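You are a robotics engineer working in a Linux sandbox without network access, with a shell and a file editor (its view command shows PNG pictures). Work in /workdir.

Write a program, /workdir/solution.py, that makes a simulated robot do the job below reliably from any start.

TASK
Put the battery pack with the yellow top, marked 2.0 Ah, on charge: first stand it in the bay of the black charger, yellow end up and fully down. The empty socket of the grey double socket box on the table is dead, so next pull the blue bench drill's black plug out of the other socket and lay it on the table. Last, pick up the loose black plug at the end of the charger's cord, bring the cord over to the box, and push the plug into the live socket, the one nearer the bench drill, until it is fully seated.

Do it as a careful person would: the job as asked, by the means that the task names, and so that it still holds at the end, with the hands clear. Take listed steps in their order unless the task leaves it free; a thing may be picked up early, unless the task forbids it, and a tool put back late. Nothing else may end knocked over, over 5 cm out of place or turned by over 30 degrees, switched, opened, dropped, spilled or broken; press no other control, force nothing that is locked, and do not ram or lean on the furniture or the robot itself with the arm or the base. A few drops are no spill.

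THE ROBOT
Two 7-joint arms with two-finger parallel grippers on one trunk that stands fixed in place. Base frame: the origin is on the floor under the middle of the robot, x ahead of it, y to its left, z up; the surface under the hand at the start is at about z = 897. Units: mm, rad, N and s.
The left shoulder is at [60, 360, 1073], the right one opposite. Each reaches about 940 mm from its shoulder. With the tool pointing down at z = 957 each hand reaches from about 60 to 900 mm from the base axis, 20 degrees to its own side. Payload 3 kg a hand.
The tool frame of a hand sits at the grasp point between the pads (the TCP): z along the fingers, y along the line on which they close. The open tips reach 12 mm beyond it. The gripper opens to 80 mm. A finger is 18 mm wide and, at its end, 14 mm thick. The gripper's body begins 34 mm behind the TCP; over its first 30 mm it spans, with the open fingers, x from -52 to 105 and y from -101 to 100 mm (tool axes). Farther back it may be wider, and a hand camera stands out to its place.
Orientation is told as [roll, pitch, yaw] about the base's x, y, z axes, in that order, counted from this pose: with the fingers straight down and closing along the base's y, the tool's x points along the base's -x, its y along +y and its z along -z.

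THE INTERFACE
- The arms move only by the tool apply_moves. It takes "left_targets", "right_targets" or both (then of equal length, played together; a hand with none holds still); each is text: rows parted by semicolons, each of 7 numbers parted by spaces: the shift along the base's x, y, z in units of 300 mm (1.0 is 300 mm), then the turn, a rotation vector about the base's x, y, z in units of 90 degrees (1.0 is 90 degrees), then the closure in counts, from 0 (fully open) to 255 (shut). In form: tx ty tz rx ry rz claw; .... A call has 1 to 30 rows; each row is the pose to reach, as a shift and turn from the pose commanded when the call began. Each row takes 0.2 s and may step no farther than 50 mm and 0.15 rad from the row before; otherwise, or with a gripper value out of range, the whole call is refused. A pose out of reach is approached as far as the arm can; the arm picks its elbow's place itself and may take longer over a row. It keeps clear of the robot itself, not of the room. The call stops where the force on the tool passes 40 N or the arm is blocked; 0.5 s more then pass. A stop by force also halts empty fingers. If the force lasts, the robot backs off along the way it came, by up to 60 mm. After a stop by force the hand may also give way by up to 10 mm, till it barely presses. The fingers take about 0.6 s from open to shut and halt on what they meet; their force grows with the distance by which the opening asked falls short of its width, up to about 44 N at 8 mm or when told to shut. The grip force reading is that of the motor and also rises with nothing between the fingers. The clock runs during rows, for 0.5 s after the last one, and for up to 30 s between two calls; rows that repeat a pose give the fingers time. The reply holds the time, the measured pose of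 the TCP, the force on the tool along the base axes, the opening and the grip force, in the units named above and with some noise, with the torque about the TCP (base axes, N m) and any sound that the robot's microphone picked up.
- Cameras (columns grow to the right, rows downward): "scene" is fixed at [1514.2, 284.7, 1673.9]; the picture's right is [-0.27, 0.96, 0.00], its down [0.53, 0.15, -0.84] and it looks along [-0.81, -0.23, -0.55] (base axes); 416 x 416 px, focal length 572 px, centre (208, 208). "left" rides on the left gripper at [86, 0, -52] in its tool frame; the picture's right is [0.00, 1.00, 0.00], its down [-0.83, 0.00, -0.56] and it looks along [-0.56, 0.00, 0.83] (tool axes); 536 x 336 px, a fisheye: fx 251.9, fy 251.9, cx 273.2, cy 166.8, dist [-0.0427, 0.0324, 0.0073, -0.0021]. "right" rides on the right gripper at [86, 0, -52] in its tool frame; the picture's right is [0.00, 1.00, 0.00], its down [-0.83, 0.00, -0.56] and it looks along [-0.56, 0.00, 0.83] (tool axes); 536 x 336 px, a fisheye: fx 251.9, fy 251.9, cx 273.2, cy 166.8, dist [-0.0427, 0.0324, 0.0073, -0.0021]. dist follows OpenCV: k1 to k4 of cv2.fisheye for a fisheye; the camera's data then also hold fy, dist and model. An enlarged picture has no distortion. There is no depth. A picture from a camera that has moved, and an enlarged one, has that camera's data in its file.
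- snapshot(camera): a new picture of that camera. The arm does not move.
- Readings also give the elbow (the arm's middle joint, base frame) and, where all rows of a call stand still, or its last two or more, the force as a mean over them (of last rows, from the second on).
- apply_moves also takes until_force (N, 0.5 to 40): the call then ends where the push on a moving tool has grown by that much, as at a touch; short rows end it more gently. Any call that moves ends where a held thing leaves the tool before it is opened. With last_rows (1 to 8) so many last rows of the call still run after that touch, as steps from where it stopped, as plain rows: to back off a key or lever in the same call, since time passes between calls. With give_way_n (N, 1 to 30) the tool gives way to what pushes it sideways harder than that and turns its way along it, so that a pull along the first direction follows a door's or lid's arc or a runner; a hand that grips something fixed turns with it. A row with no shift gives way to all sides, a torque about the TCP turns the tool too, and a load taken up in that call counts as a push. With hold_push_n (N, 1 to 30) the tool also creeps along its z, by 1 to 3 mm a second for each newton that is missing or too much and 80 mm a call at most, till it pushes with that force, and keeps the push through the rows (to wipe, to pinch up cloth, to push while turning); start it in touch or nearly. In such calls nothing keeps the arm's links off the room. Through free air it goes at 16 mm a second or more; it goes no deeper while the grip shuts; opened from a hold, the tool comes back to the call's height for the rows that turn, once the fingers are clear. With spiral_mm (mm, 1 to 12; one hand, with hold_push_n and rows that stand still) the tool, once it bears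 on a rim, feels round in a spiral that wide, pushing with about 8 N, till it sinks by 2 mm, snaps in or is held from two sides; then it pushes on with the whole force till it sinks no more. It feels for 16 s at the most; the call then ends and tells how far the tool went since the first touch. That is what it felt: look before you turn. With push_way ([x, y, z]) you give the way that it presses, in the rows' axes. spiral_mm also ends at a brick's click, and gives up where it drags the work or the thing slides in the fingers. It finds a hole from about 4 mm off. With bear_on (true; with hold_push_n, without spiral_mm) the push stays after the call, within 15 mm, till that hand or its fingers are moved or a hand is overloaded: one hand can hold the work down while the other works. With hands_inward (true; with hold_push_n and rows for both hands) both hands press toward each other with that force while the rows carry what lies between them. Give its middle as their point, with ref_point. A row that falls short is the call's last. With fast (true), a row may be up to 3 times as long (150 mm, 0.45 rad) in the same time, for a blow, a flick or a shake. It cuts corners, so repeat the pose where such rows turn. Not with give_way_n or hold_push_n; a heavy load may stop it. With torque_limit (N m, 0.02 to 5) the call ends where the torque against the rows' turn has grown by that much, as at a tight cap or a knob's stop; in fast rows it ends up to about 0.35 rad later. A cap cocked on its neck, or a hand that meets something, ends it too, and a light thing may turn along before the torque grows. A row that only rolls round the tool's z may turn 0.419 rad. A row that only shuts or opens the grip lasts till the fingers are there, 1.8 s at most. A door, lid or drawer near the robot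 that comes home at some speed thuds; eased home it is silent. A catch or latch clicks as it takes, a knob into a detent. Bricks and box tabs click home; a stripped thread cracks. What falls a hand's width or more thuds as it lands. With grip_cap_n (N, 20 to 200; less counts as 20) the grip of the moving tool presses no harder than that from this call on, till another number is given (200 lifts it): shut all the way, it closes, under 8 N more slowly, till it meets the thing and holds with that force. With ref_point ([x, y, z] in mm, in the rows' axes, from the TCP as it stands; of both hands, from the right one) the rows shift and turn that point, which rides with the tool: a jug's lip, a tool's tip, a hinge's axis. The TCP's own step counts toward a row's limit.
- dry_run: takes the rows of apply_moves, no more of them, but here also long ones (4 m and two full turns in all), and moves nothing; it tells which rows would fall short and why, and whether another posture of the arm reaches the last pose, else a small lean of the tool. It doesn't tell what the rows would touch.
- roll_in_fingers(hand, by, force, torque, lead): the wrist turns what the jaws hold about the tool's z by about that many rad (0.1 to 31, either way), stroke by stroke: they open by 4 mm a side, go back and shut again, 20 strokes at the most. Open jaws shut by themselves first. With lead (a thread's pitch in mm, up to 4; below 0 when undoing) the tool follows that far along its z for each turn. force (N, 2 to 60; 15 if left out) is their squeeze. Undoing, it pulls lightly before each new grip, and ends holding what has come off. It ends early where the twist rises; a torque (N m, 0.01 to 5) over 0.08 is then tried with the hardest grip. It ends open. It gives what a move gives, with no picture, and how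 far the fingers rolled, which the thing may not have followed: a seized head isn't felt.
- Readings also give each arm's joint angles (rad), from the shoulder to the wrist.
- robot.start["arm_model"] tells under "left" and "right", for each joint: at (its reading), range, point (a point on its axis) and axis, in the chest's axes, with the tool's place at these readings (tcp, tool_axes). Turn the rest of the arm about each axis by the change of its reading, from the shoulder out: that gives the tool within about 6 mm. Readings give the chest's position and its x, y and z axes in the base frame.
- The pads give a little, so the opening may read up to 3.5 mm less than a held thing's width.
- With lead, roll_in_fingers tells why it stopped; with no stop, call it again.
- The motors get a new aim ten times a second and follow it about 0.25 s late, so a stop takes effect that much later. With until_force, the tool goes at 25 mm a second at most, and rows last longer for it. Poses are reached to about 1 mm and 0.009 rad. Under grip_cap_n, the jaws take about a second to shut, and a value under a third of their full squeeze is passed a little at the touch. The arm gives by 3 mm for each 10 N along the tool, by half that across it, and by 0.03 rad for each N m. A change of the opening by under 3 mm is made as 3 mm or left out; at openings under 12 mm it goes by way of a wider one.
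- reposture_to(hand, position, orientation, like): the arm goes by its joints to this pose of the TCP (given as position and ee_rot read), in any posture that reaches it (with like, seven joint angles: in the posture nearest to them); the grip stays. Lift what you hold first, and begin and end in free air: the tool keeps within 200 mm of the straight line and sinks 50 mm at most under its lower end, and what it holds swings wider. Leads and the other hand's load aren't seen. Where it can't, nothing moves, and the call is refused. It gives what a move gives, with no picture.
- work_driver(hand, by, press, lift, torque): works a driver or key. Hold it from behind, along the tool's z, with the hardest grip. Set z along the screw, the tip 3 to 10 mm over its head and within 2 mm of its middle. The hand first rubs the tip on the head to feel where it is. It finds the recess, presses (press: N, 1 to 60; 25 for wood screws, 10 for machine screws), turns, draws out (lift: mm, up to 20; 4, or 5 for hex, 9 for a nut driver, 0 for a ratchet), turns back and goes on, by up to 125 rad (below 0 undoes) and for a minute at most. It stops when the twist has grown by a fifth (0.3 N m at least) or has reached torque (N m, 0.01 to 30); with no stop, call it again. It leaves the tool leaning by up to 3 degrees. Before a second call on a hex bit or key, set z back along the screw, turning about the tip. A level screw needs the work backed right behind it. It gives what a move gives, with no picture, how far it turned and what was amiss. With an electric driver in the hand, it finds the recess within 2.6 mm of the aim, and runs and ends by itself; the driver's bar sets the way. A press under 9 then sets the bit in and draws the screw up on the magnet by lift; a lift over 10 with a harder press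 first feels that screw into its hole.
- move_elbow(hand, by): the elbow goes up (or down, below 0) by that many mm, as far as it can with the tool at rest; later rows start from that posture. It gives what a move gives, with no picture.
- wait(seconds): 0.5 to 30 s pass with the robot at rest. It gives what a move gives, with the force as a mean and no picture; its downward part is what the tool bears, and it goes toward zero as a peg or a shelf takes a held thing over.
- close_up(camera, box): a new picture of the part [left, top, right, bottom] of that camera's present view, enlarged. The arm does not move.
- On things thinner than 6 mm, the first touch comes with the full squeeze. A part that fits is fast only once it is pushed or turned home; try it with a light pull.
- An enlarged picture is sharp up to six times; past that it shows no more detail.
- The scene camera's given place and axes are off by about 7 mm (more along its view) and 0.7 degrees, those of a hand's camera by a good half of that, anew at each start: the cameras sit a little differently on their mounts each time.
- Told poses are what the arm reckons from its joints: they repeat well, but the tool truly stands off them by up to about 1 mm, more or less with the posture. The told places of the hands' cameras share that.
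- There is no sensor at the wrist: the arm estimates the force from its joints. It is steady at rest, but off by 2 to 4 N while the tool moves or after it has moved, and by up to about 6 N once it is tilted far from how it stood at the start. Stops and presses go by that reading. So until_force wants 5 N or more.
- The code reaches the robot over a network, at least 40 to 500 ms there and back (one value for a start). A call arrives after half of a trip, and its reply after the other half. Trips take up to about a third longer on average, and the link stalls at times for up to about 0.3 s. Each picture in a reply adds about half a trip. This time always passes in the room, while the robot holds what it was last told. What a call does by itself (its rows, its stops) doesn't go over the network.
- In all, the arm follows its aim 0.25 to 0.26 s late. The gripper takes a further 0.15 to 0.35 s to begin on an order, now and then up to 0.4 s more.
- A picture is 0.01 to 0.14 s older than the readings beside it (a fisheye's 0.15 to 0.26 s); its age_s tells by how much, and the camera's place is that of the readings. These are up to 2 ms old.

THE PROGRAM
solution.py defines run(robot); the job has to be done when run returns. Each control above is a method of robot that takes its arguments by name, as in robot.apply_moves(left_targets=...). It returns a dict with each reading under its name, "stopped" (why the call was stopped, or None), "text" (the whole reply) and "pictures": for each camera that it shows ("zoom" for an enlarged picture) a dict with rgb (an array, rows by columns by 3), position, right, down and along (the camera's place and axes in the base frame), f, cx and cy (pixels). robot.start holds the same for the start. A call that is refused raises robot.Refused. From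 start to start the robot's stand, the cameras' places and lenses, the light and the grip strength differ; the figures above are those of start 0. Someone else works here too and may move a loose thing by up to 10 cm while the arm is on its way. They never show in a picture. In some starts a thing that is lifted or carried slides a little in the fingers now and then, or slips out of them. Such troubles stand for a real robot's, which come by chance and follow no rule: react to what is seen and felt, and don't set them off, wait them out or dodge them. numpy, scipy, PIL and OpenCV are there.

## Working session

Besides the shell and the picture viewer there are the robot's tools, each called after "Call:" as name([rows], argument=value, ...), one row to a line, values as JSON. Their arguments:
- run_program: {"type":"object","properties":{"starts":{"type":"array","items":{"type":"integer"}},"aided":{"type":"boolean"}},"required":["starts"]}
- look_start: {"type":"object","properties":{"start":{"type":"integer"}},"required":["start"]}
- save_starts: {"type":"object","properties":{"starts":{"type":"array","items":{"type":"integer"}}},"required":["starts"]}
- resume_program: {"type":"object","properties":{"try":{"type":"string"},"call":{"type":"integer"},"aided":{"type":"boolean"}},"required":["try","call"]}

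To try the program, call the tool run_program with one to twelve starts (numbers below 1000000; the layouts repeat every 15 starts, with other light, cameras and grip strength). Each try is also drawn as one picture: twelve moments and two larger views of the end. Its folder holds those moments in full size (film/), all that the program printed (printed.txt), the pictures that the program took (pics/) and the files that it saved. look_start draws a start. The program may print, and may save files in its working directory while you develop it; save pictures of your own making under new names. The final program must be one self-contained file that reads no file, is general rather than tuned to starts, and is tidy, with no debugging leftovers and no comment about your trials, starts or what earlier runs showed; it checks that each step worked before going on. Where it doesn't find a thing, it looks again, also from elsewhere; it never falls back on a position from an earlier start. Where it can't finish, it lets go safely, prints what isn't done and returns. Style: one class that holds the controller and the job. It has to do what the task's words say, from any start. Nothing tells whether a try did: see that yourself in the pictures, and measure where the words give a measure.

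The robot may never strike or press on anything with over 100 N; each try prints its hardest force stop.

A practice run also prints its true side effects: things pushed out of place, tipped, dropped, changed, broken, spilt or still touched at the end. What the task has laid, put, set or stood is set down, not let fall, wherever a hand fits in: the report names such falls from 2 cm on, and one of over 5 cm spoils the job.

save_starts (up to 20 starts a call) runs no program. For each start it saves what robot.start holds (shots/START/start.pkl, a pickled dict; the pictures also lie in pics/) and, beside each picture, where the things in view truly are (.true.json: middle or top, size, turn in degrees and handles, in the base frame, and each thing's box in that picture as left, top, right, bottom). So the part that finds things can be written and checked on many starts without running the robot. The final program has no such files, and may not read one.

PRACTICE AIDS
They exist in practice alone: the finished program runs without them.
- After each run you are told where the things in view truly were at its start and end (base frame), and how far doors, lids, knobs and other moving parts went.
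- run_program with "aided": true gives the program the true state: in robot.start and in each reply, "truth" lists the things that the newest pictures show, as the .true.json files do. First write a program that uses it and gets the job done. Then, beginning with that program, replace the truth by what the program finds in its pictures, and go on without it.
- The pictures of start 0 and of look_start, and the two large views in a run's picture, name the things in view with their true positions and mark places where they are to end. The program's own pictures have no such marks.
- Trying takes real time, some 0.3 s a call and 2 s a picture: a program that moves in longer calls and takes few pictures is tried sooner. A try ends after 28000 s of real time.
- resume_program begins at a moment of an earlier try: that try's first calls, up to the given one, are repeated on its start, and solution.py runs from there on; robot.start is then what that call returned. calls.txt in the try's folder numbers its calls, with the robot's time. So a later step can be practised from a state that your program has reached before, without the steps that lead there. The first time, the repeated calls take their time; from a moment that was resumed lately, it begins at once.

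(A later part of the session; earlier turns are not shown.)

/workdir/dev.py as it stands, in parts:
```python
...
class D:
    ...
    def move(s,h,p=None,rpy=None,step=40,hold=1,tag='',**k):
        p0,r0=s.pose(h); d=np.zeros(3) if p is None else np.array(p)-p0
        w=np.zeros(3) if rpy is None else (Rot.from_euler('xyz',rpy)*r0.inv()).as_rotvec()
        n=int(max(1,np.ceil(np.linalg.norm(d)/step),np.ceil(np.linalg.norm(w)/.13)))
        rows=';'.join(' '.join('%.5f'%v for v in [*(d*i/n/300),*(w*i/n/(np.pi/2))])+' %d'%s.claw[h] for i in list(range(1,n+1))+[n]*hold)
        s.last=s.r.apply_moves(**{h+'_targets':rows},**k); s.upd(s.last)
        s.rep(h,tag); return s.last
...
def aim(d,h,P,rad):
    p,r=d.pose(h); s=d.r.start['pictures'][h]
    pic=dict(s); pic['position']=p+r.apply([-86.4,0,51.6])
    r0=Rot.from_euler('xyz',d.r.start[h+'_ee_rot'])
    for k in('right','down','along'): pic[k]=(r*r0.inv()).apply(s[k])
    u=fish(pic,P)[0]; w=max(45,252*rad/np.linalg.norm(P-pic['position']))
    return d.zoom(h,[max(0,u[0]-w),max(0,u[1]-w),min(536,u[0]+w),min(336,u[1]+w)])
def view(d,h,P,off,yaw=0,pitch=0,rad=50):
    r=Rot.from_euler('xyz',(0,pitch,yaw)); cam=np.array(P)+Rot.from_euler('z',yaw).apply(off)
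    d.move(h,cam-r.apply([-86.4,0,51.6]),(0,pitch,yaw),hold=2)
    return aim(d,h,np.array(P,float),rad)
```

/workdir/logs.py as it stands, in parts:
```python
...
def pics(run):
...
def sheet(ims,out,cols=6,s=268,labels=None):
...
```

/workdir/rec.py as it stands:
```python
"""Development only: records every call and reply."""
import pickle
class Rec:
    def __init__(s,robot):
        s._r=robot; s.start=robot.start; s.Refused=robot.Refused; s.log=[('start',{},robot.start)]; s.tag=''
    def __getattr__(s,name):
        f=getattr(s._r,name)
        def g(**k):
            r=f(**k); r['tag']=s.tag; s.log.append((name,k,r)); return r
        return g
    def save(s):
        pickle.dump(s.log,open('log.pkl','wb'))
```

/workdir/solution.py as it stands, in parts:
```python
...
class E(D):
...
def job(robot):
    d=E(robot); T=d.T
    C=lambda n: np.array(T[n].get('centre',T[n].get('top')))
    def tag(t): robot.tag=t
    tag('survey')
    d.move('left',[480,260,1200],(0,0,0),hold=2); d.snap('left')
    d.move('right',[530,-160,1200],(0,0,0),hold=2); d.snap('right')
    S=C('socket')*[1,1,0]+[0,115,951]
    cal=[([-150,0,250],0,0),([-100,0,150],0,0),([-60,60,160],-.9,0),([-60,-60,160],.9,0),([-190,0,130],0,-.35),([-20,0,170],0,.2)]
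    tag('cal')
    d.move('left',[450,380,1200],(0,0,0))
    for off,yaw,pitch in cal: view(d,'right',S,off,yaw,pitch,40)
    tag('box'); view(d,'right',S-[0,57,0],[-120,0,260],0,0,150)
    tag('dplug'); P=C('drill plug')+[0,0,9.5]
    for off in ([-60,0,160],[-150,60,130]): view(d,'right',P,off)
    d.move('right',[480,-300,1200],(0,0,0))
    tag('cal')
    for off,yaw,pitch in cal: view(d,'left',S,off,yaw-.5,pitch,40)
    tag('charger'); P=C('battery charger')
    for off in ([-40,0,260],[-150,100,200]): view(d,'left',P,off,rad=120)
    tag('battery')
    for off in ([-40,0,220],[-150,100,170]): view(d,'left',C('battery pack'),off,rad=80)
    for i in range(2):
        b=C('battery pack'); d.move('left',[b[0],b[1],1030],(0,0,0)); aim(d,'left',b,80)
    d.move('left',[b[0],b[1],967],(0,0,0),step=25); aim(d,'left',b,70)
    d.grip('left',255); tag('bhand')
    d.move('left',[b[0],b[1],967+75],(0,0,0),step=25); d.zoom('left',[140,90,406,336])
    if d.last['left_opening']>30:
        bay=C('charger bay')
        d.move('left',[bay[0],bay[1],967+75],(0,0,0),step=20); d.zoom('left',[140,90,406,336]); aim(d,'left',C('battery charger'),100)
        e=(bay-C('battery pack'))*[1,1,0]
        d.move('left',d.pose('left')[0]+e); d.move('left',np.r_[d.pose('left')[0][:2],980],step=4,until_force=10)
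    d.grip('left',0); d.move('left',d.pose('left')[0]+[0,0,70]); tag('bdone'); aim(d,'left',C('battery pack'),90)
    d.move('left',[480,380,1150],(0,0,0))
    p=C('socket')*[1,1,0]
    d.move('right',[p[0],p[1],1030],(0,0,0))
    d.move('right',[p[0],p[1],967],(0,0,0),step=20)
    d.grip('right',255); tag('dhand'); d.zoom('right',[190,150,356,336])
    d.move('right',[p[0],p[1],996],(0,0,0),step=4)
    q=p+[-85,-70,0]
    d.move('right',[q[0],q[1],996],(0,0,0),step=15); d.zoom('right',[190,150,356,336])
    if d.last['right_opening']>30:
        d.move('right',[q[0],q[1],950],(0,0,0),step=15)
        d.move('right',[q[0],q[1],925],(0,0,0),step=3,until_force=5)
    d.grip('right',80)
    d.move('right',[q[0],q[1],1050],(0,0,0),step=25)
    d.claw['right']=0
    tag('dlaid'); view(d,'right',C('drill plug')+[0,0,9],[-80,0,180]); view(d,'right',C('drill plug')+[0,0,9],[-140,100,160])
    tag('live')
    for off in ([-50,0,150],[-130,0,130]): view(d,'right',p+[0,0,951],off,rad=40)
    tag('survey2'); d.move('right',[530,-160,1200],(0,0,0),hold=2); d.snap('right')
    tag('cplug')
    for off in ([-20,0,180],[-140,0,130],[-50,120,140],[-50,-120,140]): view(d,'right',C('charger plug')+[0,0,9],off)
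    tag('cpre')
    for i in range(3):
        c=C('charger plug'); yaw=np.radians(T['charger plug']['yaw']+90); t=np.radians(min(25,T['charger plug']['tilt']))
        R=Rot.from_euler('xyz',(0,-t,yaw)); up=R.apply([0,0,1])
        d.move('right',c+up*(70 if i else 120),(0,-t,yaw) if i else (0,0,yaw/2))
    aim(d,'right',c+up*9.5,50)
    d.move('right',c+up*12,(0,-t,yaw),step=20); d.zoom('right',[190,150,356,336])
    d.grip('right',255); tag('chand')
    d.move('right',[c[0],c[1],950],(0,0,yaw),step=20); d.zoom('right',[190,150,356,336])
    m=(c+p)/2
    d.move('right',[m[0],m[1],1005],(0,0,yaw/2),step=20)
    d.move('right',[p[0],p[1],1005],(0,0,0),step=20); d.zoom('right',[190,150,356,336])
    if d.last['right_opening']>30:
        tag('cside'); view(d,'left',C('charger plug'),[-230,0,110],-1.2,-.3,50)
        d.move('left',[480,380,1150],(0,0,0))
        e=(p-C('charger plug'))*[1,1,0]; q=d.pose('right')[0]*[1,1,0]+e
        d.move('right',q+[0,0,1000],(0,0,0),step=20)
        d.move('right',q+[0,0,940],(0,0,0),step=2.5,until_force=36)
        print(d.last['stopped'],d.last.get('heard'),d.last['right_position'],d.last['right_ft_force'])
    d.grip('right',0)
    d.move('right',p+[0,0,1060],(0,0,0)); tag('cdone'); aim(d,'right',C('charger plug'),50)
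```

```bash
cd /workdir; cat > simcal.py <<'E'
import numpy as np
from scipy.spatial.transform import Rotation as Rot
C0=np.array([[0,1,0],[.8275,0,.5615],[.5615,0,-.8275]]).T
def stretch(tcp,R,sh):
    z=R.apply([0,0,-1.]); w=tcp-207*z; v=w-sh; a=v@z; h=np.linalg.norm(v-a*z)
    return np.hypot(h-88,a)
def pose(S,sh,az,back,up,yaw,pitch):
    a0=np.arctan2(*(S-sh)[1::-1])
    cam=S+Rot.from_euler('z',a0+az).apply([-back,0,up]); R=Rot.from_euler('xyz',(0,pitch,a0+yaw))
    return cam,R,cam-R.apply([-86.4,0,51.6])
def meas(x,cam,R,S,n):
    A=R.as_matrix()@C0; pos=cam+A@x[:3]+n[:3]; A=Rot.from_rotvec(n[3:]).as_matrix()@A@Rot.from_rotvec(x[3:6]).as_matrix()
    P=S+x[6:9]+np.outer([-9.5,9.5],[-np.sin(x[9]),np.cos(x[9]),0]); c=(P-pos)@A
    return (c[:,:2]/c[:,2:]).ravel()*1450
def info(cam,R,S):
    z=np.zeros(10);n=np.zeros(6);m=meas(z,cam,R,S,n)
    J=np.array([(meas(np.eye(10)[i]*1e-4,cam,R,S,n)-m)/1e-4 for i in range(10)]).T
    N=np.array([(meas(z,cam,R,S,np.eye(6)[i]*1e-4)-m)/1e-4 for i in range(6)]).T*[.25,.25,.25,4e-4,4e-4,4e-4]
    return J.T@np.linalg.inv(N@N.T+np.eye(4)*.15**2)@J, m/1450
P0=np.diag(1/np.array([3,3,3,.005,.005,.005,99,99,.7,1])**2)
def cost(I):
    C=np.linalg.inv(I); tot=0
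    for d in ([0,42,91],[0,0,200]):
        d=np.array(d,float); K=np.array([[0,-d[2],d[1]],[d[2],0,-d[0]],[-d[1],d[0],0]]); G=np.c_[np.eye(3),-K]
        tot+=np.trace(G@C[:6,:6]@G.T)
    return np.sqrt(tot/2),np.sqrt(np.diag(C))
if __name__=='__main__':
  for sh,S in (((60,-360,1073.),(800,-25,951.)),((60,360,1073.),(800,-25,951.))):
    sh=np.array(sh);S=np.array(S);c=[]
    for az in(-.6,0,.6):
     for back in(100,130,160,200,250,320):
      for up in(120,160,220,280):
       for yaw in(-1.1,-.7,0,.7,1.1):
        for pitch in(0,-.3,-.6):
            cam,R,t=pose(S,sh,az,back,up,yaw,pitch)
            if stretch(t,R,sh)>703 or t[2]<1040 or cam[2]<1070: continue
            I,m=info(cam,R,S)
            if abs(m[0])>.85 or not -.5<m[1]<.15: continue
            c.append(((az,back,up,yaw,pitch),I))
    sel=[c[0]]*5
    for it in range(4):
        for k in range(5):
            B=P0+sum(s[1] for j,s in enumerate(sel) if j!=k); sel[k]=min(c,key=lambda s:cost(B+s[1])[0])
    print(len(c),[s[0] for s in sel],np.round(cost(P0+sum(s[1] for s in sel))[0],2),np.round(cost(P0+sum(s[1] for s in sel))[1],4))
E
python3 simcal.py
```

```text
319 [(0, 130, 160, 1.1, 0), (-0.6, 130, 120, -1.1, -0.6), (0.6, 250, 220, 0, 0), (0, 160, 120, 0.7, -0.6), (-0.6, 130, 160, -1.1, 0)] 0.49 [0.2984 0.3692 0.2744 0.001  0.0013 0.0013 0.17   0.2139 0.3906 0.0017]
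280 [(0, 130, 160, 1.1, 0), (0.6, 130, 120, 1.1, -0.6), (0, 160, 160, -1.1, 0), (-0.6, 130, 120, -1.1, -0.6), (-0.6, 320, 160, 0, -0.3)] 0.48 [0.246  0.3825 0.271  0.001  0.0012 0.0011 0.1825 0.2057 0.3842 0.0015]
```

```bash
cd /workdir; python3 - <<'E'
s=open('solution.py').read()
s=s.replace("""    cal=[([-150,0,250],0,0),([-100,0,150],0,0),([-60,60,160],-.9,0),([-60,-60,160],.9,0),([-190,0,130],0,-.35),([-20,0,170],0,.2)]
""","""    def cal(h):
        from simcal import pose
        sh=np.array([60,360 if h=='left' else -360,1073.])
        for v in [(0,280,200,0,-.2),(0,160,160,-1.1,0),(-.5,140,130,-1,-.5),(.5,140,130,1,-.5),(0,150,160,1.1,0)]:
            cam,R,t=pose(S,sh,*v); d.move(h,t,R.as_euler('xyz'),hold=2); aim(d,h,S,45)
""")
s=s.replace("for off,yaw,pitch in cal: view(d,'right',S,off,yaw,pitch,40)","cal('right')").replace("for off,yaw,pitch in cal: view(d,'left',S,off,yaw-.5,pitch,40)","cal('left')")
s=s.replace("[-120,0,260],0,0,150)","[-200,0,220],0,-.2,150)").replace("for off in ([-60,0,160],[-150,60,130]): view(d,'right',P,off)","for off in ([-100,0,130],[-150,-70,130]): view(d,'right',P,off)")
s=s.replace("for off in ([-40,0,260],[-150,100,200]): view(d,'left',P,off,rad=120)","""for off in ([-40,0,260],[-150,100,200]): view(d,'left',P,off,rad=120)
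    view(d,'left',P,[-170,0,150],-1.57,-.3,rad=110);view(d,'left',P,[-120,0,170],-2.6,0,rad=110)""")
s=s.replace("for off in ([-40,0,220],[-150,100,170]): view(d,'left',C('battery pack'),off,rad=80)","""for off in ([-40,0,220],[-150,100,190]): view(d,'left',C('battery pack'),off,rad=80)
    view(d,'left',C('battery pack'),[-170,0,130],-1.57,-.5,rad=70);view(d,'left',C('battery pack'),[-170,0,130],-2.9,-.5,rad=70)
    d.move('left',[480,270,1100],(0,0,-1.4))""")
s=s.replace("tag('bdone'); aim(d,'left',C('battery pack'),90)","tag('bdone'); aim(d,'left',C('battery charger'),90)")
s=s.replace("for off in ([-50,0,150],[-130,0,130]): view(d,'right',p+[0,0,951],off,rad=40)","for off in ([-80,0,120],[-140,0,130]): view(d,'right',p+[0,0,951],off,rad=40)")
s=s.replace("    tag('cpre')","""    view(d,'right',C('charger plug')+[0,0,9],[-160,0,70],np.radians(T['charger plug']['yaw']),-.5,rad=45)
    tag('cpre')""")
s=s.replace("tag('cside'); view(d,'left',C('charger plug'),[-230,0,110],-1.2,-.3,50)","tag('cside'); view(d,'left',C('charger plug'),[-250,0,70],-.8,-.5,50)")
s=s.replace("        print(d.last['stopped'],d.last.get('heard'),d.last['right_position'],d.last['right_ft_force'])\n","")
s=s.replace("    tag('survey')\n","""    tag('survey')
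    print(robot.dry_run(right_targets='0.3 0 0 0 0 0 0; 1.3 0 0 0 0 0 0; 0 0 0 0 0 -1.5 0')['text'][:900]); print(robot.dry_run(right_targets='0.1 0 0 0 0 0 0'))
""",1)
open('solution.py','w').write(s)
E
```

```text
(no output)
```

Call:
run_program(starts=[0,2,4], aided=true)

```text
start 0: the program ran to its end; ended at 194 s after 120 calls; force stops 0; side effects: none; picture: runs/008_start0/film.png
truly, at the start (base frame, mm): battery pack middle [510.0, 270.0, 943.0], turned 90.0 degrees; charger bay top [680.0, 170.0, 918.0], turned 90.0 degrees; drill plug middle [800.0, -140.0, 955.0], turned -90.0 degrees; charger plug middle [533.0, -69.0, 919.0], turned 91.0 degrees; socket middle [800.0, -140.0, 940.0], turned 90.0 degrees; drill cord middle [770.0, -244.0, 966.0]; battery charger middle [697.0, 170.0, 922.0], turned 90.0 degrees; charger cord middle [536.0, 12.0, 905.0]; wooden mallet middle [690.0, -430.0, 927.0], turned -180.0 degrees; wood oil beaker middle [950.0, 290.0, 967.0], turned 99.0 degrees; brush pot middle [940.0, 430.0, 952.0], turned 114.0 degrees
truly, at the end (base frame, mm): battery pack middle [682.0, 170.0, 963.0], turned 90.0 degrees; charger bay top [680.0, 170.0, 918.0], turned 90.0 degrees; drill plug middle [718.0, -207.0, 918.0], turned -104.0 degrees; charger plug middle [800.0, -140.0, 955.0], turned -90.0 degrees; socket middle [800.0, -140.0, 940.0], turned 90.0 degrees; drill cord middle [724.0, -261.0, 969.0]; charger cord middle [579.0, 3.0, 916.0]; battery charger middle [697.0, 170.0, 922.0], turned 90.0 degrees; safety goggles middle [550.0, 650.0, 934.0], turned 90.0 degrees; wooden mallet middle [690.0, -430.0, 927.0], turned -180.0 degrees; steel parts dish middle [1180.0, -70.0, 918.0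], turned 90.0 degrees; bolt middle [1145.0, 40.0, 906.0], turned 90.0 degrees; bolt middle [1173.0, 40.0, 906.0], turned 94.0 degrees
right hand would fall short: row 2, 3 (row 2: the arm is stretched; short by 207.0 mm and 0.0 rad; another posture of the arm reaches the last pose)
{'stopped': None, 'text': 'every row is in reach', 'every row is in reach': '', 'truth': [{'name': 'battery pack', 'centre': [510.0, 270.0, 943.0], 'size': [56.0, 48.0, 92.0], 'yaw': 90.0, 'tilt': 0, 'foot_top_z': [897.0, 989.0]}, {'name': 'charger bay', 'top': [680.0, 170.0, 918.0], 'size': [62.0, 54.0], 'yaw': 90.0}, {'name': 'drill plug', 'centre': [800.0, -140.0, 955.0], 'size': [36.0, 40.0, 45.0], 'yaw': -90.0, 'tilt': 0, 'foot_top_z': [932.0, 977.0]}, {'name': 'charger plug', 'centre': [533.0, -69.0, 919.0], 'size': [36.0, 40.0, 45.0], 'yaw': 91.0, 'tilt': 8, 'foot_top_z': [894.0, 944.0]}, {'name': 'socket', 'centre': [800.0, -140.0, 940.0], 'size': [84.0, 84.0, 22.0], 'yaw': 90.0, 'tilt': 0, 'foot_top_z': [929.0, 951.0]}, {'name': 'drill cord', 'centre': [770.0, -244.0, 966.0], 'corners': [[590.0, -149.0, 900.0], [586.0, -261.0, 900.0], [983.0, -280.0, 1217.0], [983.0, -280.0, 1217.0]], 'top_z': 1217.0}, {'name': 'battery charger', 'centre': [697.0, 170.0, 922.0], 'size': [120.0, 135.0, 50.0], 'yaw': 90.0, 'tilt': 0, 'foot_top_z': [897.0, 947.0]}, {'name': 'charger cord', 'centre': [536.0, 12.0, 905.0], 'corners': [[531.0, 204.0, 900.0], [517.0, -142.0, 904.0], [607.0, -140.0, 908.0], [626.0, 210.0, 907.0]], 'top_z': 929.0}, {'name': 'wooden mallet', 'centre': [690.0, -430.0, 927.0], 'size': [307.0, 115.0, 61.0], 'yaw': -180.0, 'tilt': 0, 'foot_top_z': [897.0, 958.0], 'handles': [[759.0, -430.0, 915.0]]}, {'name': 'wood oil beaker', 'centre': [950.0, 290.0, 967.0], 'size': [80.0, 80.0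, 140.0], 'yaw': 99.0, 'tilt': 0, 'foot_top_z': [897.0, 1037.0]}, {'name': 'brush pot', 'centre': [940.0, 430.0, 952.0], 'size': [80.0, 80.0, 110.0], 'yaw': 114.0, 'tilt': 0, 'foot_top_z': [897.0, 1007.0]}], 'pictures': {}, 'tag': 'survey'}

start 2: the program ran to its end; ended at 181 s after 120 calls; force stops 0; side effects: none; picture: runs/008_start2/film.png
truly, at the start (base frame, mm): battery pack middle [460.0, 320.0, 943.0], turned 90.0 degrees; charger bay top [630.0, 220.0, 918.0], turned 90.0 degrees; drill plug middle [750.0, -90.0, 955.0], turned -90.0 degrees; charger plug middle [483.0, -19.0, 919.0], turned 91.0 degrees; socket middle [750.0, -90.0, 940.0], turned 90.0 degrees; drill cord middle [720.0, -194.0, 966.0]; battery charger middle [647.0, 220.0, 922.0], turned 90.0 degrees; wooden mallet middle [640.0, -380.0, 927.0], turned -180.0 degrees; charger cord middle [486.0, 62.0, 905.0]
truly, at the end (base frame, mm): battery pack middle [632.0, 220.0, 963.0], turned 90.0 degrees; charger bay top [630.0, 220.0, 918.0], turned 90.0 degrees; drill plug middle [668.0, -158.0, 918.0], turned -102.0 degrees; charger plug middle [750.0, -90.0, 955.0], turned -90.0 degrees; socket middle [750.0, -90.0, 940.0], turned 90.0 degrees; drill cord middle [674.0, -215.0, 969.0]; charger cord middle [529.0, 53.0, 916.0]; battery charger middle [647.0, 220.0, 922.0], turned 90.0 degrees; wooden mallet middle [640.0, -380.0, 927.0], turned -180.0 degrees; safety goggles middle [500.0, 700.0, 934.0], turned 90.0 degrees; steel parts dish middle [1130.0, -20.0, 918.0], turned 90.0 degrees; bolt middle [1095.0, 90.0, 906.0], turned 90.0 degrees; bolt middle [1123.0, 90.0, 906.0], turned 94.0 degrees
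right hand would fall short: row 2, 3 (row 2: the arm is stretched; short by 138.0 mm and 0.0 rad; another posture of the arm reaches the last pose)
{'stopped': None, 'text': 'every row is in reach', 'every row is in reach': '', 'truth': [{'name': 'battery pack', 'centre': [460.0, 320.0, 943.0], 'size': [56.0, 48.0, 92.0], 'yaw': 90.0, 'tilt': 0, 'foot_top_z': [897.0, 989.0]}, {'name': 'charger bay', 'top': [630.0, 220.0, 918.0], 'size': [62.0, 54.0], 'yaw': 90.0}, {'name': 'drill plug', 'centre': [750.0, -90.0, 955.0], 'size': [36.0, 40.0, 45.0], 'yaw': -90.0, 'tilt': 0, 'foot_top_z': [932.0, 977.0]}, {'name': 'charger plug', 'centre': [483.0, -19.0, 919.0], 'size': [36.0, 40.0, 45.0], 'yaw': 91.0, 'tilt': 8, 'foot_top_z': [894.0, 944.0]}, {'name': 'socket', 'centre': [750.0, -90.0, 940.0], 'size': [84.0, 84.0, 22.0], 'yaw': 90.0, 'tilt': 0, 'foot_top_z': [929.0, 951.0]}, {'name': 'drill cord', 'centre': [720.0, -194.0, 966.0], 'corners': [[540.0, -99.0, 900.0], [536.0, -211.0, 900.0], [933.0, -230.0, 1217.0], [933.0, -230.0, 1217.0]], 'top_z': 1217.0}, {'name': 'battery charger', 'centre': [647.0, 220.0, 922.0], 'size': [120.0, 135.0, 50.0], 'yaw': 90.0, 'tilt': 0, 'foot_top_z': [897.0, 947.0]}, {'name': 'wooden mallet', 'centre': [640.0, -380.0, 927.0], 'size': [307.0, 115.0, 61.0], 'yaw': -180.0, 'tilt': 0, 'foot_top_z': [897.0, 958.0], 'handles': [[709.0, -380.0, 915.0]]}, {'name': 'charger cord', 'centre': [486.0, 62.0, 905.0], 'corners': [[481.0, 254.0, 900.0], [467.0, -92.0, 904.0], [557.0, -90.0, 908.0], [576.0, 260.0, 907.0]], 'top_z': 929.0}], 'pictures': {}, 'tag': 'survey'}

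start 4: the program ran to its end; ended at 186 s after 120 calls; force stops 0; side effects: none; picture: runs/008_start4/film.png
truly, at the start (base frame, mm): battery pack middle [460.0, 270.0, 943.0], turned 90.0 degrees; charger bay top [630.0, 170.0, 918.0], turned 90.0 degrees; drill plug middle [750.0, -140.0, 955.0], turned -90.0 degrees; charger plug middle [483.0, -69.0, 919.0], turned 91.0 degrees; socket middle [750.0, -140.0, 940.0], turned 90.0 degrees; drill cord middle [720.0, -244.0, 966.0]; battery charger middle [647.0, 170.0, 922.0], turned 90.0 degrees; wooden mallet middle [640.0, -430.0, 927.0], turned -180.0 degrees; charger cord middle [486.0, 12.0, 905.0]
truly, at the end (base frame, mm): battery pack middle [632.0, 170.0, 963.0], turned 90.0 degrees; charger bay top [630.0, 170.0, 918.0], turned 90.0 degrees; drill plug middle [668.0, -207.0, 918.0], turned -103.0 degrees; charger plug middle [750.0, -140.0, 955.0], turned -90.0 degrees; socket middle [750.0, -140.0, 940.0], turned 90.0 degrees; drill cord middle [673.0, -262.0, 969.0]; charger cord middle [529.0, 3.0, 916.0]; safety goggles middle [500.0, 650.0, 934.0], turned 90.0 degrees; battery charger middle [647.0, 170.0, 922.0], turned 90.0 degrees; wooden mallet middle [640.0, -430.0, 927.0], turned -180.0 degrees; steel parts dish middle [1130.0, -70.0, 918.0], turned 90.0 degrees; bolt middle [1095.0, 40.0, 906.0], turned 90.0 degrees; bolt middle [1123.0, 40.0, 906.0], turned 94.0 degrees
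right hand would fall short: row 2, 3 (row 2: the arm is stretched; short by 221.0 mm and 0.0 rad; another posture of the arm reaches the last pose)
{'stopped': None, 'text': 'every row is in reach', 'every row is in reach': '', 'truth': [{'name': 'battery pack', 'centre': [460.0, 270.0, 943.0], 'size': [56.0, 48.0, 92.0], 'yaw': 90.0, 'tilt': 0, 'foot_top_z': [897.0, 989.0]}, {'name': 'charger bay', 'top': [630.0, 170.0, 918.0], 'size': [62.0, 54.0], 'yaw': 90.0}, {'name': 'drill plug', 'centre': [750.0, -140.0, 955.0], 'size': [36.0, 40.0, 45.0], 'yaw': -90.0, 'tilt': 0, 'foot_top_z': [932.0, 977.0]}, {'name': 'charger plug', 'centre': [483.0, -69.0, 919.0], 'size': [36.0, 40.0, 45.0], 'yaw': 91.0, 'tilt': 8, 'foot_top_z': [894.0, 944.0]}, {'name': 'socket', 'centre': [750.0, -140.0, 940.0], 'size': [84.0, 84.0, 22.0], 'yaw': 90.0, 'tilt': 0, 'foot_top_z': [929.0, 951.0]}, {'name': 'drill cord', 'centre': [720.0, -244.0, 966.0], 'corners': [[540.0, -149.0, 900.0], [536.0, -261.0, 900.0], [933.0, -280.0, 1217.0], [933.0, -280.0, 1217.0]], 'top_z': 1217.0}, {'name': 'battery charger', 'centre': [647.0, 170.0, 922.0], 'size': [120.0, 135.0, 50.0], 'yaw': 90.0, 'tilt': 0, 'foot_top_z': [897.0, 947.0]}, {'name': 'wooden mallet', 'centre': [640.0, -430.0, 927.0], 'size': [307.0, 115.0, 61.0], 'yaw': -180.0, 'tilt': 0, 'foot_top_z': [897.0, 958.0], 'handles': [[709.0, -430.0, 915.0]]}, {'name': 'charger cord', 'centre': [486.0, 12.0, 905.0], 'corners': [[481.0, 204.0, 900.0], [467.0, -142.0, 904.0], [557.0, -140.0, 908.0], [576.0, 210.0, 907.0]], 'top_z': 929.0}], 'pictures': {}, 'tag': 'survey'}
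```

```bash
cd /workdir; ls; ls runs; cat dev.py; cat rec.py; cat logs.py; cat simcal.py; cat solution.py
```

```text
__pycache__
dev.py
logs.py
mont.py
pics
rec.py
runs
shots
simcal.py
solution.py
start0
tab.py
view
002_start0
003_start0
004_start0
005_start0
006_start1
006_start10
006_start11
006_start12
006_start2
006_start3
006_start4
006_start5
006_start6
006_start7
006_start8
006_start9
007_start0
007_start2
007_start7
008_start0
008_start2
008_start4
import numpy as np, pickle, os, sys
from scipy.spatial.transform import Rotation as Rot
class D:
    def __init__(s,robot):
        s.r=robot; s.last=robot.start; s.claw={'left':0,'right':0}; s.T={}
        s.upd(robot.start)
        for h in s.claw:
            if robot.start[h+'_opening']<75 : s.claw[h]=255
    def upd(s,r):
        for t in r.get('truth') or []:
            if t['name']=='battery pack' and t['centre'][0]>950: continue
            s.T[t['name']]=t
    def pose(s,h):
        return np.array(s.last[h+'_position']), Rot.from_euler('xyz',s.last[h+'_ee_rot'])
    def rep(s,h,tag=''):
        l=s.last
        print(tag,h,'t',l['time_s'],'p',l[h+'_position'],'r',l[h+'_ee_rot'],'F',l[h+'_ft_force'],'M',l[h+'_wrist_torque'],'op',l[h+'_opening'],'gf',l[h+'_finger_force'],'stop',l['stopped'],{k:v for k,v in l.items() if not k.startswith(('left','right','chest')) and k not in('text','pictures','truth','time_s','stopped')})
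    def move(s,h,p=None,rpy=None,step=40,hold=1,tag='',**k):
        p0,r0=s.pose(h); d=np.zeros(3) if p is None else np.array(p)-p0
        w=np.zeros(3) if rpy is None else (Rot.from_euler('xyz',rpy)*r0.inv()).as_rotvec()
        n=int(max(1,np.ceil(np.linalg.norm(d)/step),np.ceil(np.linalg.norm(w)/.13)))
        rows=';'.join(' '.join('%.5f'%v for v in [*(d*i/n/300),*(w*i/n/(np.pi/2))])+' %d'%s.claw[h] for i in list(range(1,n+1))+[n]*hold)
        s.last=s.r.apply_moves(**{h+'_targets':rows},**k); s.upd(s.last)
        s.rep(h,tag); return s.last
    def grip(s,h,c,**k):
        s.claw[h]=c; return s.move(h,hold=3,tag='grip',**k)
    def snap(s,cam):
        r=s.r.snapshot(camera=cam); s.upd(r); return r['pictures'][cam]
    def zoom(s,cam,box):
        r=s.r.close_up(camera=cam,box=[int(b) for b in box]); s.upd(r); return r['pictures']['zoom']
    def tr(s,*names):
        for n in names: print('   TRUE',{k:v for k,v in s.T[n].items() if k not in('size',)})
def fish(pic,P):
    c=(np.atleast_2d(P)-pic['position'])@np.array([pic['right'],pic['down'],pic['along']]).T
    r=np.hypot(c[:,0],c[:,1]); th=np.arctan2(r,c[:,2]); k=pic['dist']
    td=th*(1+k[0]*th**2+k[1]*th**4+k[2]*th**6+k[3]*th**8)
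    return c[:,:2]*(td/r)[:,None]*pic['f']+[pic['cx'],pic['cy']]
def aim(d,h,P,rad):
    p,r=d.pose(h); s=d.r.start['pictures'][h]
    pic=dict(s); pic['position']=p+r.apply([-86.4,0,51.6])
    r0=Rot.from_euler('xyz',d.r.start[h+'_ee_rot'])
    for k in('right','down','along'): pic[k]=(r*r0.inv()).apply(s[k])
    u=fish(pic,P)[0]; w=max(45,252*rad/np.linalg.norm(P-pic['position']))
    return d.zoom(h,[max(0,u[0]-w),max(0,u[1]-w),min(536,u[0]+w),min(336,u[1]+w)])
def view(d,h,P,off,yaw=0,pitch=0,rad=50):
    r=Rot.from_euler('xyz',(0,pitch,yaw)); cam=np.array(P)+Rot.from_euler('z',yaw).apply(off)
    d.move(h,cam-r.apply([-86.4,0,51.6]),(0,pitch,yaw),hold=2)
    return aim(d,h,np.array(P,float),rad)
"""Development only: records every call and reply."""
import pickle
class Rec:
    def __init__(s,robot):
        s._r=robot; s.start=robot.start; s.Refused=robot.Refused; s.log=[('start',{},robot.start)]; s.tag=''
    def __getattr__(s,name):
        f=getattr(s._r,name)
        def g(**k):
            r=f(**k); r['tag']=s.tag; s.log.append((name,k,r)); return r
        return g
    def save(s):
        pickle.dump(s.log,open('log.pkl','wb'))
import pickle,numpy as np,cv2
def load(run): return pickle.load(open(f'/workdir/runs/{run}/log.pkl','rb'))
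def pics(run):
    out=[];last=None
    for i,(n,k,r) in enumerate(load(run)):
        if 'left_position' in r: last=r
        if n in('snapshot','close_up'):
            p=list(r['pictures'].values())[0]
            T={t['name']:t for t in r.get('truth') or [] if not(t['name']=='battery pack' and t['centre'][0]>950)}
            out.append(dict(i=i,tag=r['tag'],hand=k['camera'],pic=p,T=T,read=last,box=k.get('box')))
    return out
def sheet(ims,out,cols=6,s=268,labels=None):
    rows=(len(ims)+cols-1)//cols; W=np.zeros((rows*s,cols*s,3),np.uint8)
    for j,im in enumerate(ims):
        if im.ndim==2: im=np.dstack([im]*3)
        k=s/max(im.shape[:2]); m=cv2.resize(im,None,fx=k,fy=k,interpolation=cv2.INTER_AREA)[:s,:s].copy()
        if labels: cv2.putText(m,str(labels[j]),(2,12),0,.45,(255,0,0),1)
        W[j//cols*s:j//cols*s+m.shape[0],j%cols*s:j%cols*s+m.shape[1]]=m
    cv2.imwrite(out,W[:,:,::-1])
import numpy as np
from scipy.spatial.transform import Rotation as Rot
C0=np.array([[0,1,0],[.8275,0,.5615],[.5615,0,-.8275]]).T
def stretch(tcp,R,sh):
    z=R.apply([0,0,-1.]); w=tcp-207*z; v=w-sh; a=v@z; h=np.linalg.norm(v-a*z)
    return np.hypot(h-88,a)
def pose(S,sh,az,back,up,yaw,pitch):
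    a0=np.arctan2(*(S-sh)[1::-1])
    cam=S+Rot.from_euler('z',a0+az).apply([-back,0,up]); R=Rot.from_euler('xyz',(0,pitch,a0+yaw))
    return cam,R,cam-R.apply([-86.4,0,51.6])
def meas(x,cam,R,S,n):
    A=R.as_matrix()@C0; pos=cam+A@x[:3]+n[:3]; A=Rot.from_rotvec(n[3:]).as_matrix()@A@Rot.from_rotvec(x[3:6]).as_matrix()
    P=S+x[6:9]+np.outer([-9.5,9.5],[-np.sin(x[9]),np.cos(x[9]),0]); c=(P-pos)@A
    return (c[:,:2]/c[:,2:]).ravel()*1450
def info(cam,R,S):
    z=np.zeros(10);n=np.zeros(6);m=meas(z,cam,R,S,n)
    J=np.array([(meas(np.eye(10)[i]*1e-4,cam,R,S,n)-m)/1e-4 for i in range(10)]).T
    N=np.array([(meas(z,cam,R,S,np.eye(6)[i]*1e-4)-m)/1e-4 for i in range(6)]).T*[.25,.25,.25,4e-4,4e-4,4e-4]
    return J.T@np.linalg.inv(N@N.T+np.eye(4)*.15**2)@J, m/1450
P0=np.diag(1/np.array([3,3,3,.005,.005,.005,99,99,.7,1])**2)
def cost(I):
    C=np.linalg.inv(I); tot=0
    for d in ([0,42,91],[0,0,200]):
        d=np.array(d,float); K=np.array([[0,-d[2],d[1]],[d[2],0,-d[0]],[-d[1],d[0],0]]); G=np.c_[np.eye(3),-K]
        tot+=np.trace(G@C[:6,:6]@G.T)
    return np.sqrt(tot/2),np.sqrt(np.diag(C))
if __name__=='__main__':
  for sh,S in (((60,-360,1073.),(800,-25,951.)),((60,360,1073.),(800,-25,951.))):
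    sh=np.array(sh);S=np.array(S);c=[]
    for az in(-.6,0,.6):
     for back in(100,130,160,200,250,320):
      for up in(120,160,220,280):
       for yaw in(-1.1,-.7,0,.7,1.1):
        for pitch in(0,-.3,-.6):
            cam,R,t=pose(S,sh,az,back,up,yaw,pitch)
            if stretch(t,R,sh)>703 or t[2]<1040 or cam[2]<1070: continue
            I,m=info(cam,R,S)
            if abs(m[0])>.85 or not -.5<m[1]<.15: continue
            c.append(((az,back,up,yaw,pitch),I))
    sel=[c[0]]*5
    for it in range(4):
        for k in range(5):
            B=P0+sum(s[1] for j,s in enumerate(sel) if j!=k); sel[k]=min(c,key=lambda s:cost(B+s[1])[0])
    print(len(c),[s[0] for s in sel],np.round(cost(P0+sum(s[1] for s in sel))[0],2),np.round(cost(P0+sum(s[1] for s in sel))[1],4))
import sys; sys.path.insert(0,'/workdir')
from dev import *
from rec import Rec
class E(D):
    def rep(s,h,tag=''): pass
def run(robot):
    robot=Rec(robot)
    try: job(robot)
    finally: robot.save()
def job(robot):
    d=E(robot); T=d.T
    C=lambda n: np.array(T[n].get('centre',T[n].get('top')))
    def tag(t): robot.tag=t
    tag('survey')
    print(robot.dry_run(right_targets='0.3 0 0 0 0 0 0; 1.3 0 0 0 0 0 0; 0 0 0 0 0 -1.5 0')['text'][:900]); print(robot.dry_run(right_targets='0.1 0 0 0 0 0 0'))
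    d.move('left',[480,260,1200],(0,0,0),hold=2); d.snap('left')
    d.move('right',[530,-160,1200],(0,0,0),hold=2); d.snap('right')
    S=C('socket')*[1,1,0]+[0,115,951]
    def cal(h):
        from simcal import pose
        sh=np.array([60,360 if h=='left' else -360,1073.])
        for v in [(0,280,200,0,-.2),(0,160,160,-1.1,0),(-.5,140,130,-1,-.5),(.5,140,130,1,-.5),(0,150,160,1.1,0)]:
            cam,R,t=pose(S,sh,*v); d.move(h,t,R.as_euler('xyz'),hold=2); aim(d,h,S,45)
    tag('cal')
    d.move('left',[450,380,1200],(0,0,0))
    cal('right')
    tag('box'); view(d,'right',S-[0,57,0],[-200,0,220],0,-.2,150)
    tag('dplug'); P=C('drill plug')+[0,0,9.5]
    for off in ([-100,0,130],[-150,-70,130]): view(d,'right',P,off)
    d.move('right',[480,-300,1200],(0,0,0))
    tag('cal')
    cal('left')
    tag('charger'); P=C('battery charger')
    for off in ([-40,0,260],[-150,100,200]): view(d,'left',P,off,rad=120)
    view(d,'left',P,[-170,0,150],-1.57,-.3,rad=110);view(d,'left',P,[-120,0,170],-2.6,0,rad=110)
    tag('battery')
    for off in ([-40,0,220],[-150,100,190]): view(d,'left',C('battery pack'),off,rad=80)
    view(d,'left',C('battery pack'),[-170,0,130],-1.57,-.5,rad=70);view(d,'left',C('battery pack'),[-170,0,130],-2.9,-.5,rad=70)
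    d.move('left',[480,270,1100],(0,0,-1.4))
    for i in range(2):
        b=C('battery pack'); d.move('left',[b[0],b[1],1030],(0,0,0)); aim(d,'left',b,80)
    d.move('left',[b[0],b[1],967],(0,0,0),step=25); aim(d,'left',b,70)
    d.grip('left',255); tag('bhand')
    d.move('left',[b[0],b[1],967+75],(0,0,0),step=25); d.zoom('left',[140,90,406,336])
    if d.last['left_opening']>30:
        bay=C('charger bay')
        d.move('left',[bay[0],bay[1],967+75],(0,0,0),step=20); d.zoom('left',[140,90,406,336]); aim(d,'left',C('battery charger'),100)
        e=(bay-C('battery pack'))*[1,1,0]
        d.move('left',d.pose('left')[0]+e); d.move('left',np.r_[d.pose('left')[0][:2],980],step=4,until_force=10)
    d.grip('left',0); d.move('left',d.pose('left')[0]+[0,0,70]); tag('bdone'); aim(d,'left',C('battery charger'),90)
    d.move('left',[480,380,1150],(0,0,0))
    p=C('socket')*[1,1,0]
    d.move('right',[p[0],p[1],1030],(0,0,0))
    d.move('right',[p[0],p[1],967],(0,0,0),step=20)
    d.grip('right',255); tag('dhand'); d.zoom('right',[190,150,356,336])
    d.move('right',[p[0],p[1],996],(0,0,0),step=4)
    q=p+[-85,-70,0]
    d.move('right',[q[0],q[1],996],(0,0,0),step=15); d.zoom('right',[190,150,356,336])
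    if d.last['right_opening']>30:
        d.move('right',[q[0],q[1],950],(0,0,0),step=15)
        d.move('right',[q[0],q[1],925],(0,0,0),step=3,until_force=5)
    d.grip('right',80)
    d.move('right',[q[0],q[1],1050],(0,0,0),step=25)
    d.claw['right']=0
    tag('dlaid'); view(d,'right',C('drill plug')+[0,0,9],[-80,0,180]); view(d,'right',C('drill plug')+[0,0,9],[-140,100,160])
    tag('live')
    for off in ([-80,0,120],[-140,0,130]): view(d,'right',p+[0,0,951],off,rad=40)
    tag('survey2'); d.move('right',[530,-160,1200],(0,0,0),hold=2); d.snap('right')
    tag('cplug')
    for off in ([-20,0,180],[-140,0,130],[-50,120,140],[-50,-120,140]): view(d,'right',C('charger plug')+[0,0,9],off)
    view(d,'right',C('charger plug')+[0,0,9],[-160,0,70],np.radians(T['charger plug']['yaw']),-.5,rad=45)
    tag('cpre')
    for i in range(3):
        c=C('charger plug'); yaw=np.radians(T['charger plug']['yaw']+90); t=np.radians(min(25,T['charger plug']['tilt']))
        R=Rot.from_euler('xyz',(0,-t,yaw)); up=R.apply([0,0,1])
        d.move('right',c+up*(70 if i else 120),(0,-t,yaw) if i else (0,0,yaw/2))
    aim(d,'right',c+up*9.5,50)
    d.move('right',c+up*12,(0,-t,yaw),step=20); d.zoom('right',[190,150,356,336])
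    d.grip('right',255); tag('chand')
    d.move('right',[c[0],c[1],950],(0,0,yaw),step=20); d.zoom('right',[190,150,356,336])
    m=(c+p)/2
    d.move('right',[m[0],m[1],1005],(0,0,yaw/2),step=20)
    d.move('right',[p[0],p[1],1005],(0,0,0),step=20); d.zoom('right',[190,150,356,336])
    if d.last['right_opening']>30:
        tag('cside'); view(d,'left',C('charger plug'),[-250,0,70],-.8,-.5,50)
        d.move('left',[480,380,1150],(0,0,0))
        e=(p-C('charger plug'))*[1,1,0]; q=d.pose('right')[0]*[1,1,0]+e
        d.move('right',q+[0,0,1000],(0,0,0),step=20)
        d.move('right',q+[0,0,940],(0,0,0),step=2.5,until_force=36)
    d.grip('right',0)
    d.move('right',p+[0,0,1060],(0,0,0)); tag('cdone'); aim(d,'right',C('charger plug'),50)
```

```bash
cd /workdir; cat > v1.py <<'E'
from logs import *
import sys
P=pics(sys.argv[1])
print(len(P))
sheet([p['pic']['rgb'] for p in P],'view/a.png',cols=8,s=220,labels=[f"{j} {p['tag']}" for j,p in enumerate(P)])
E
python v1.py 008_start0
```

```text
48
```

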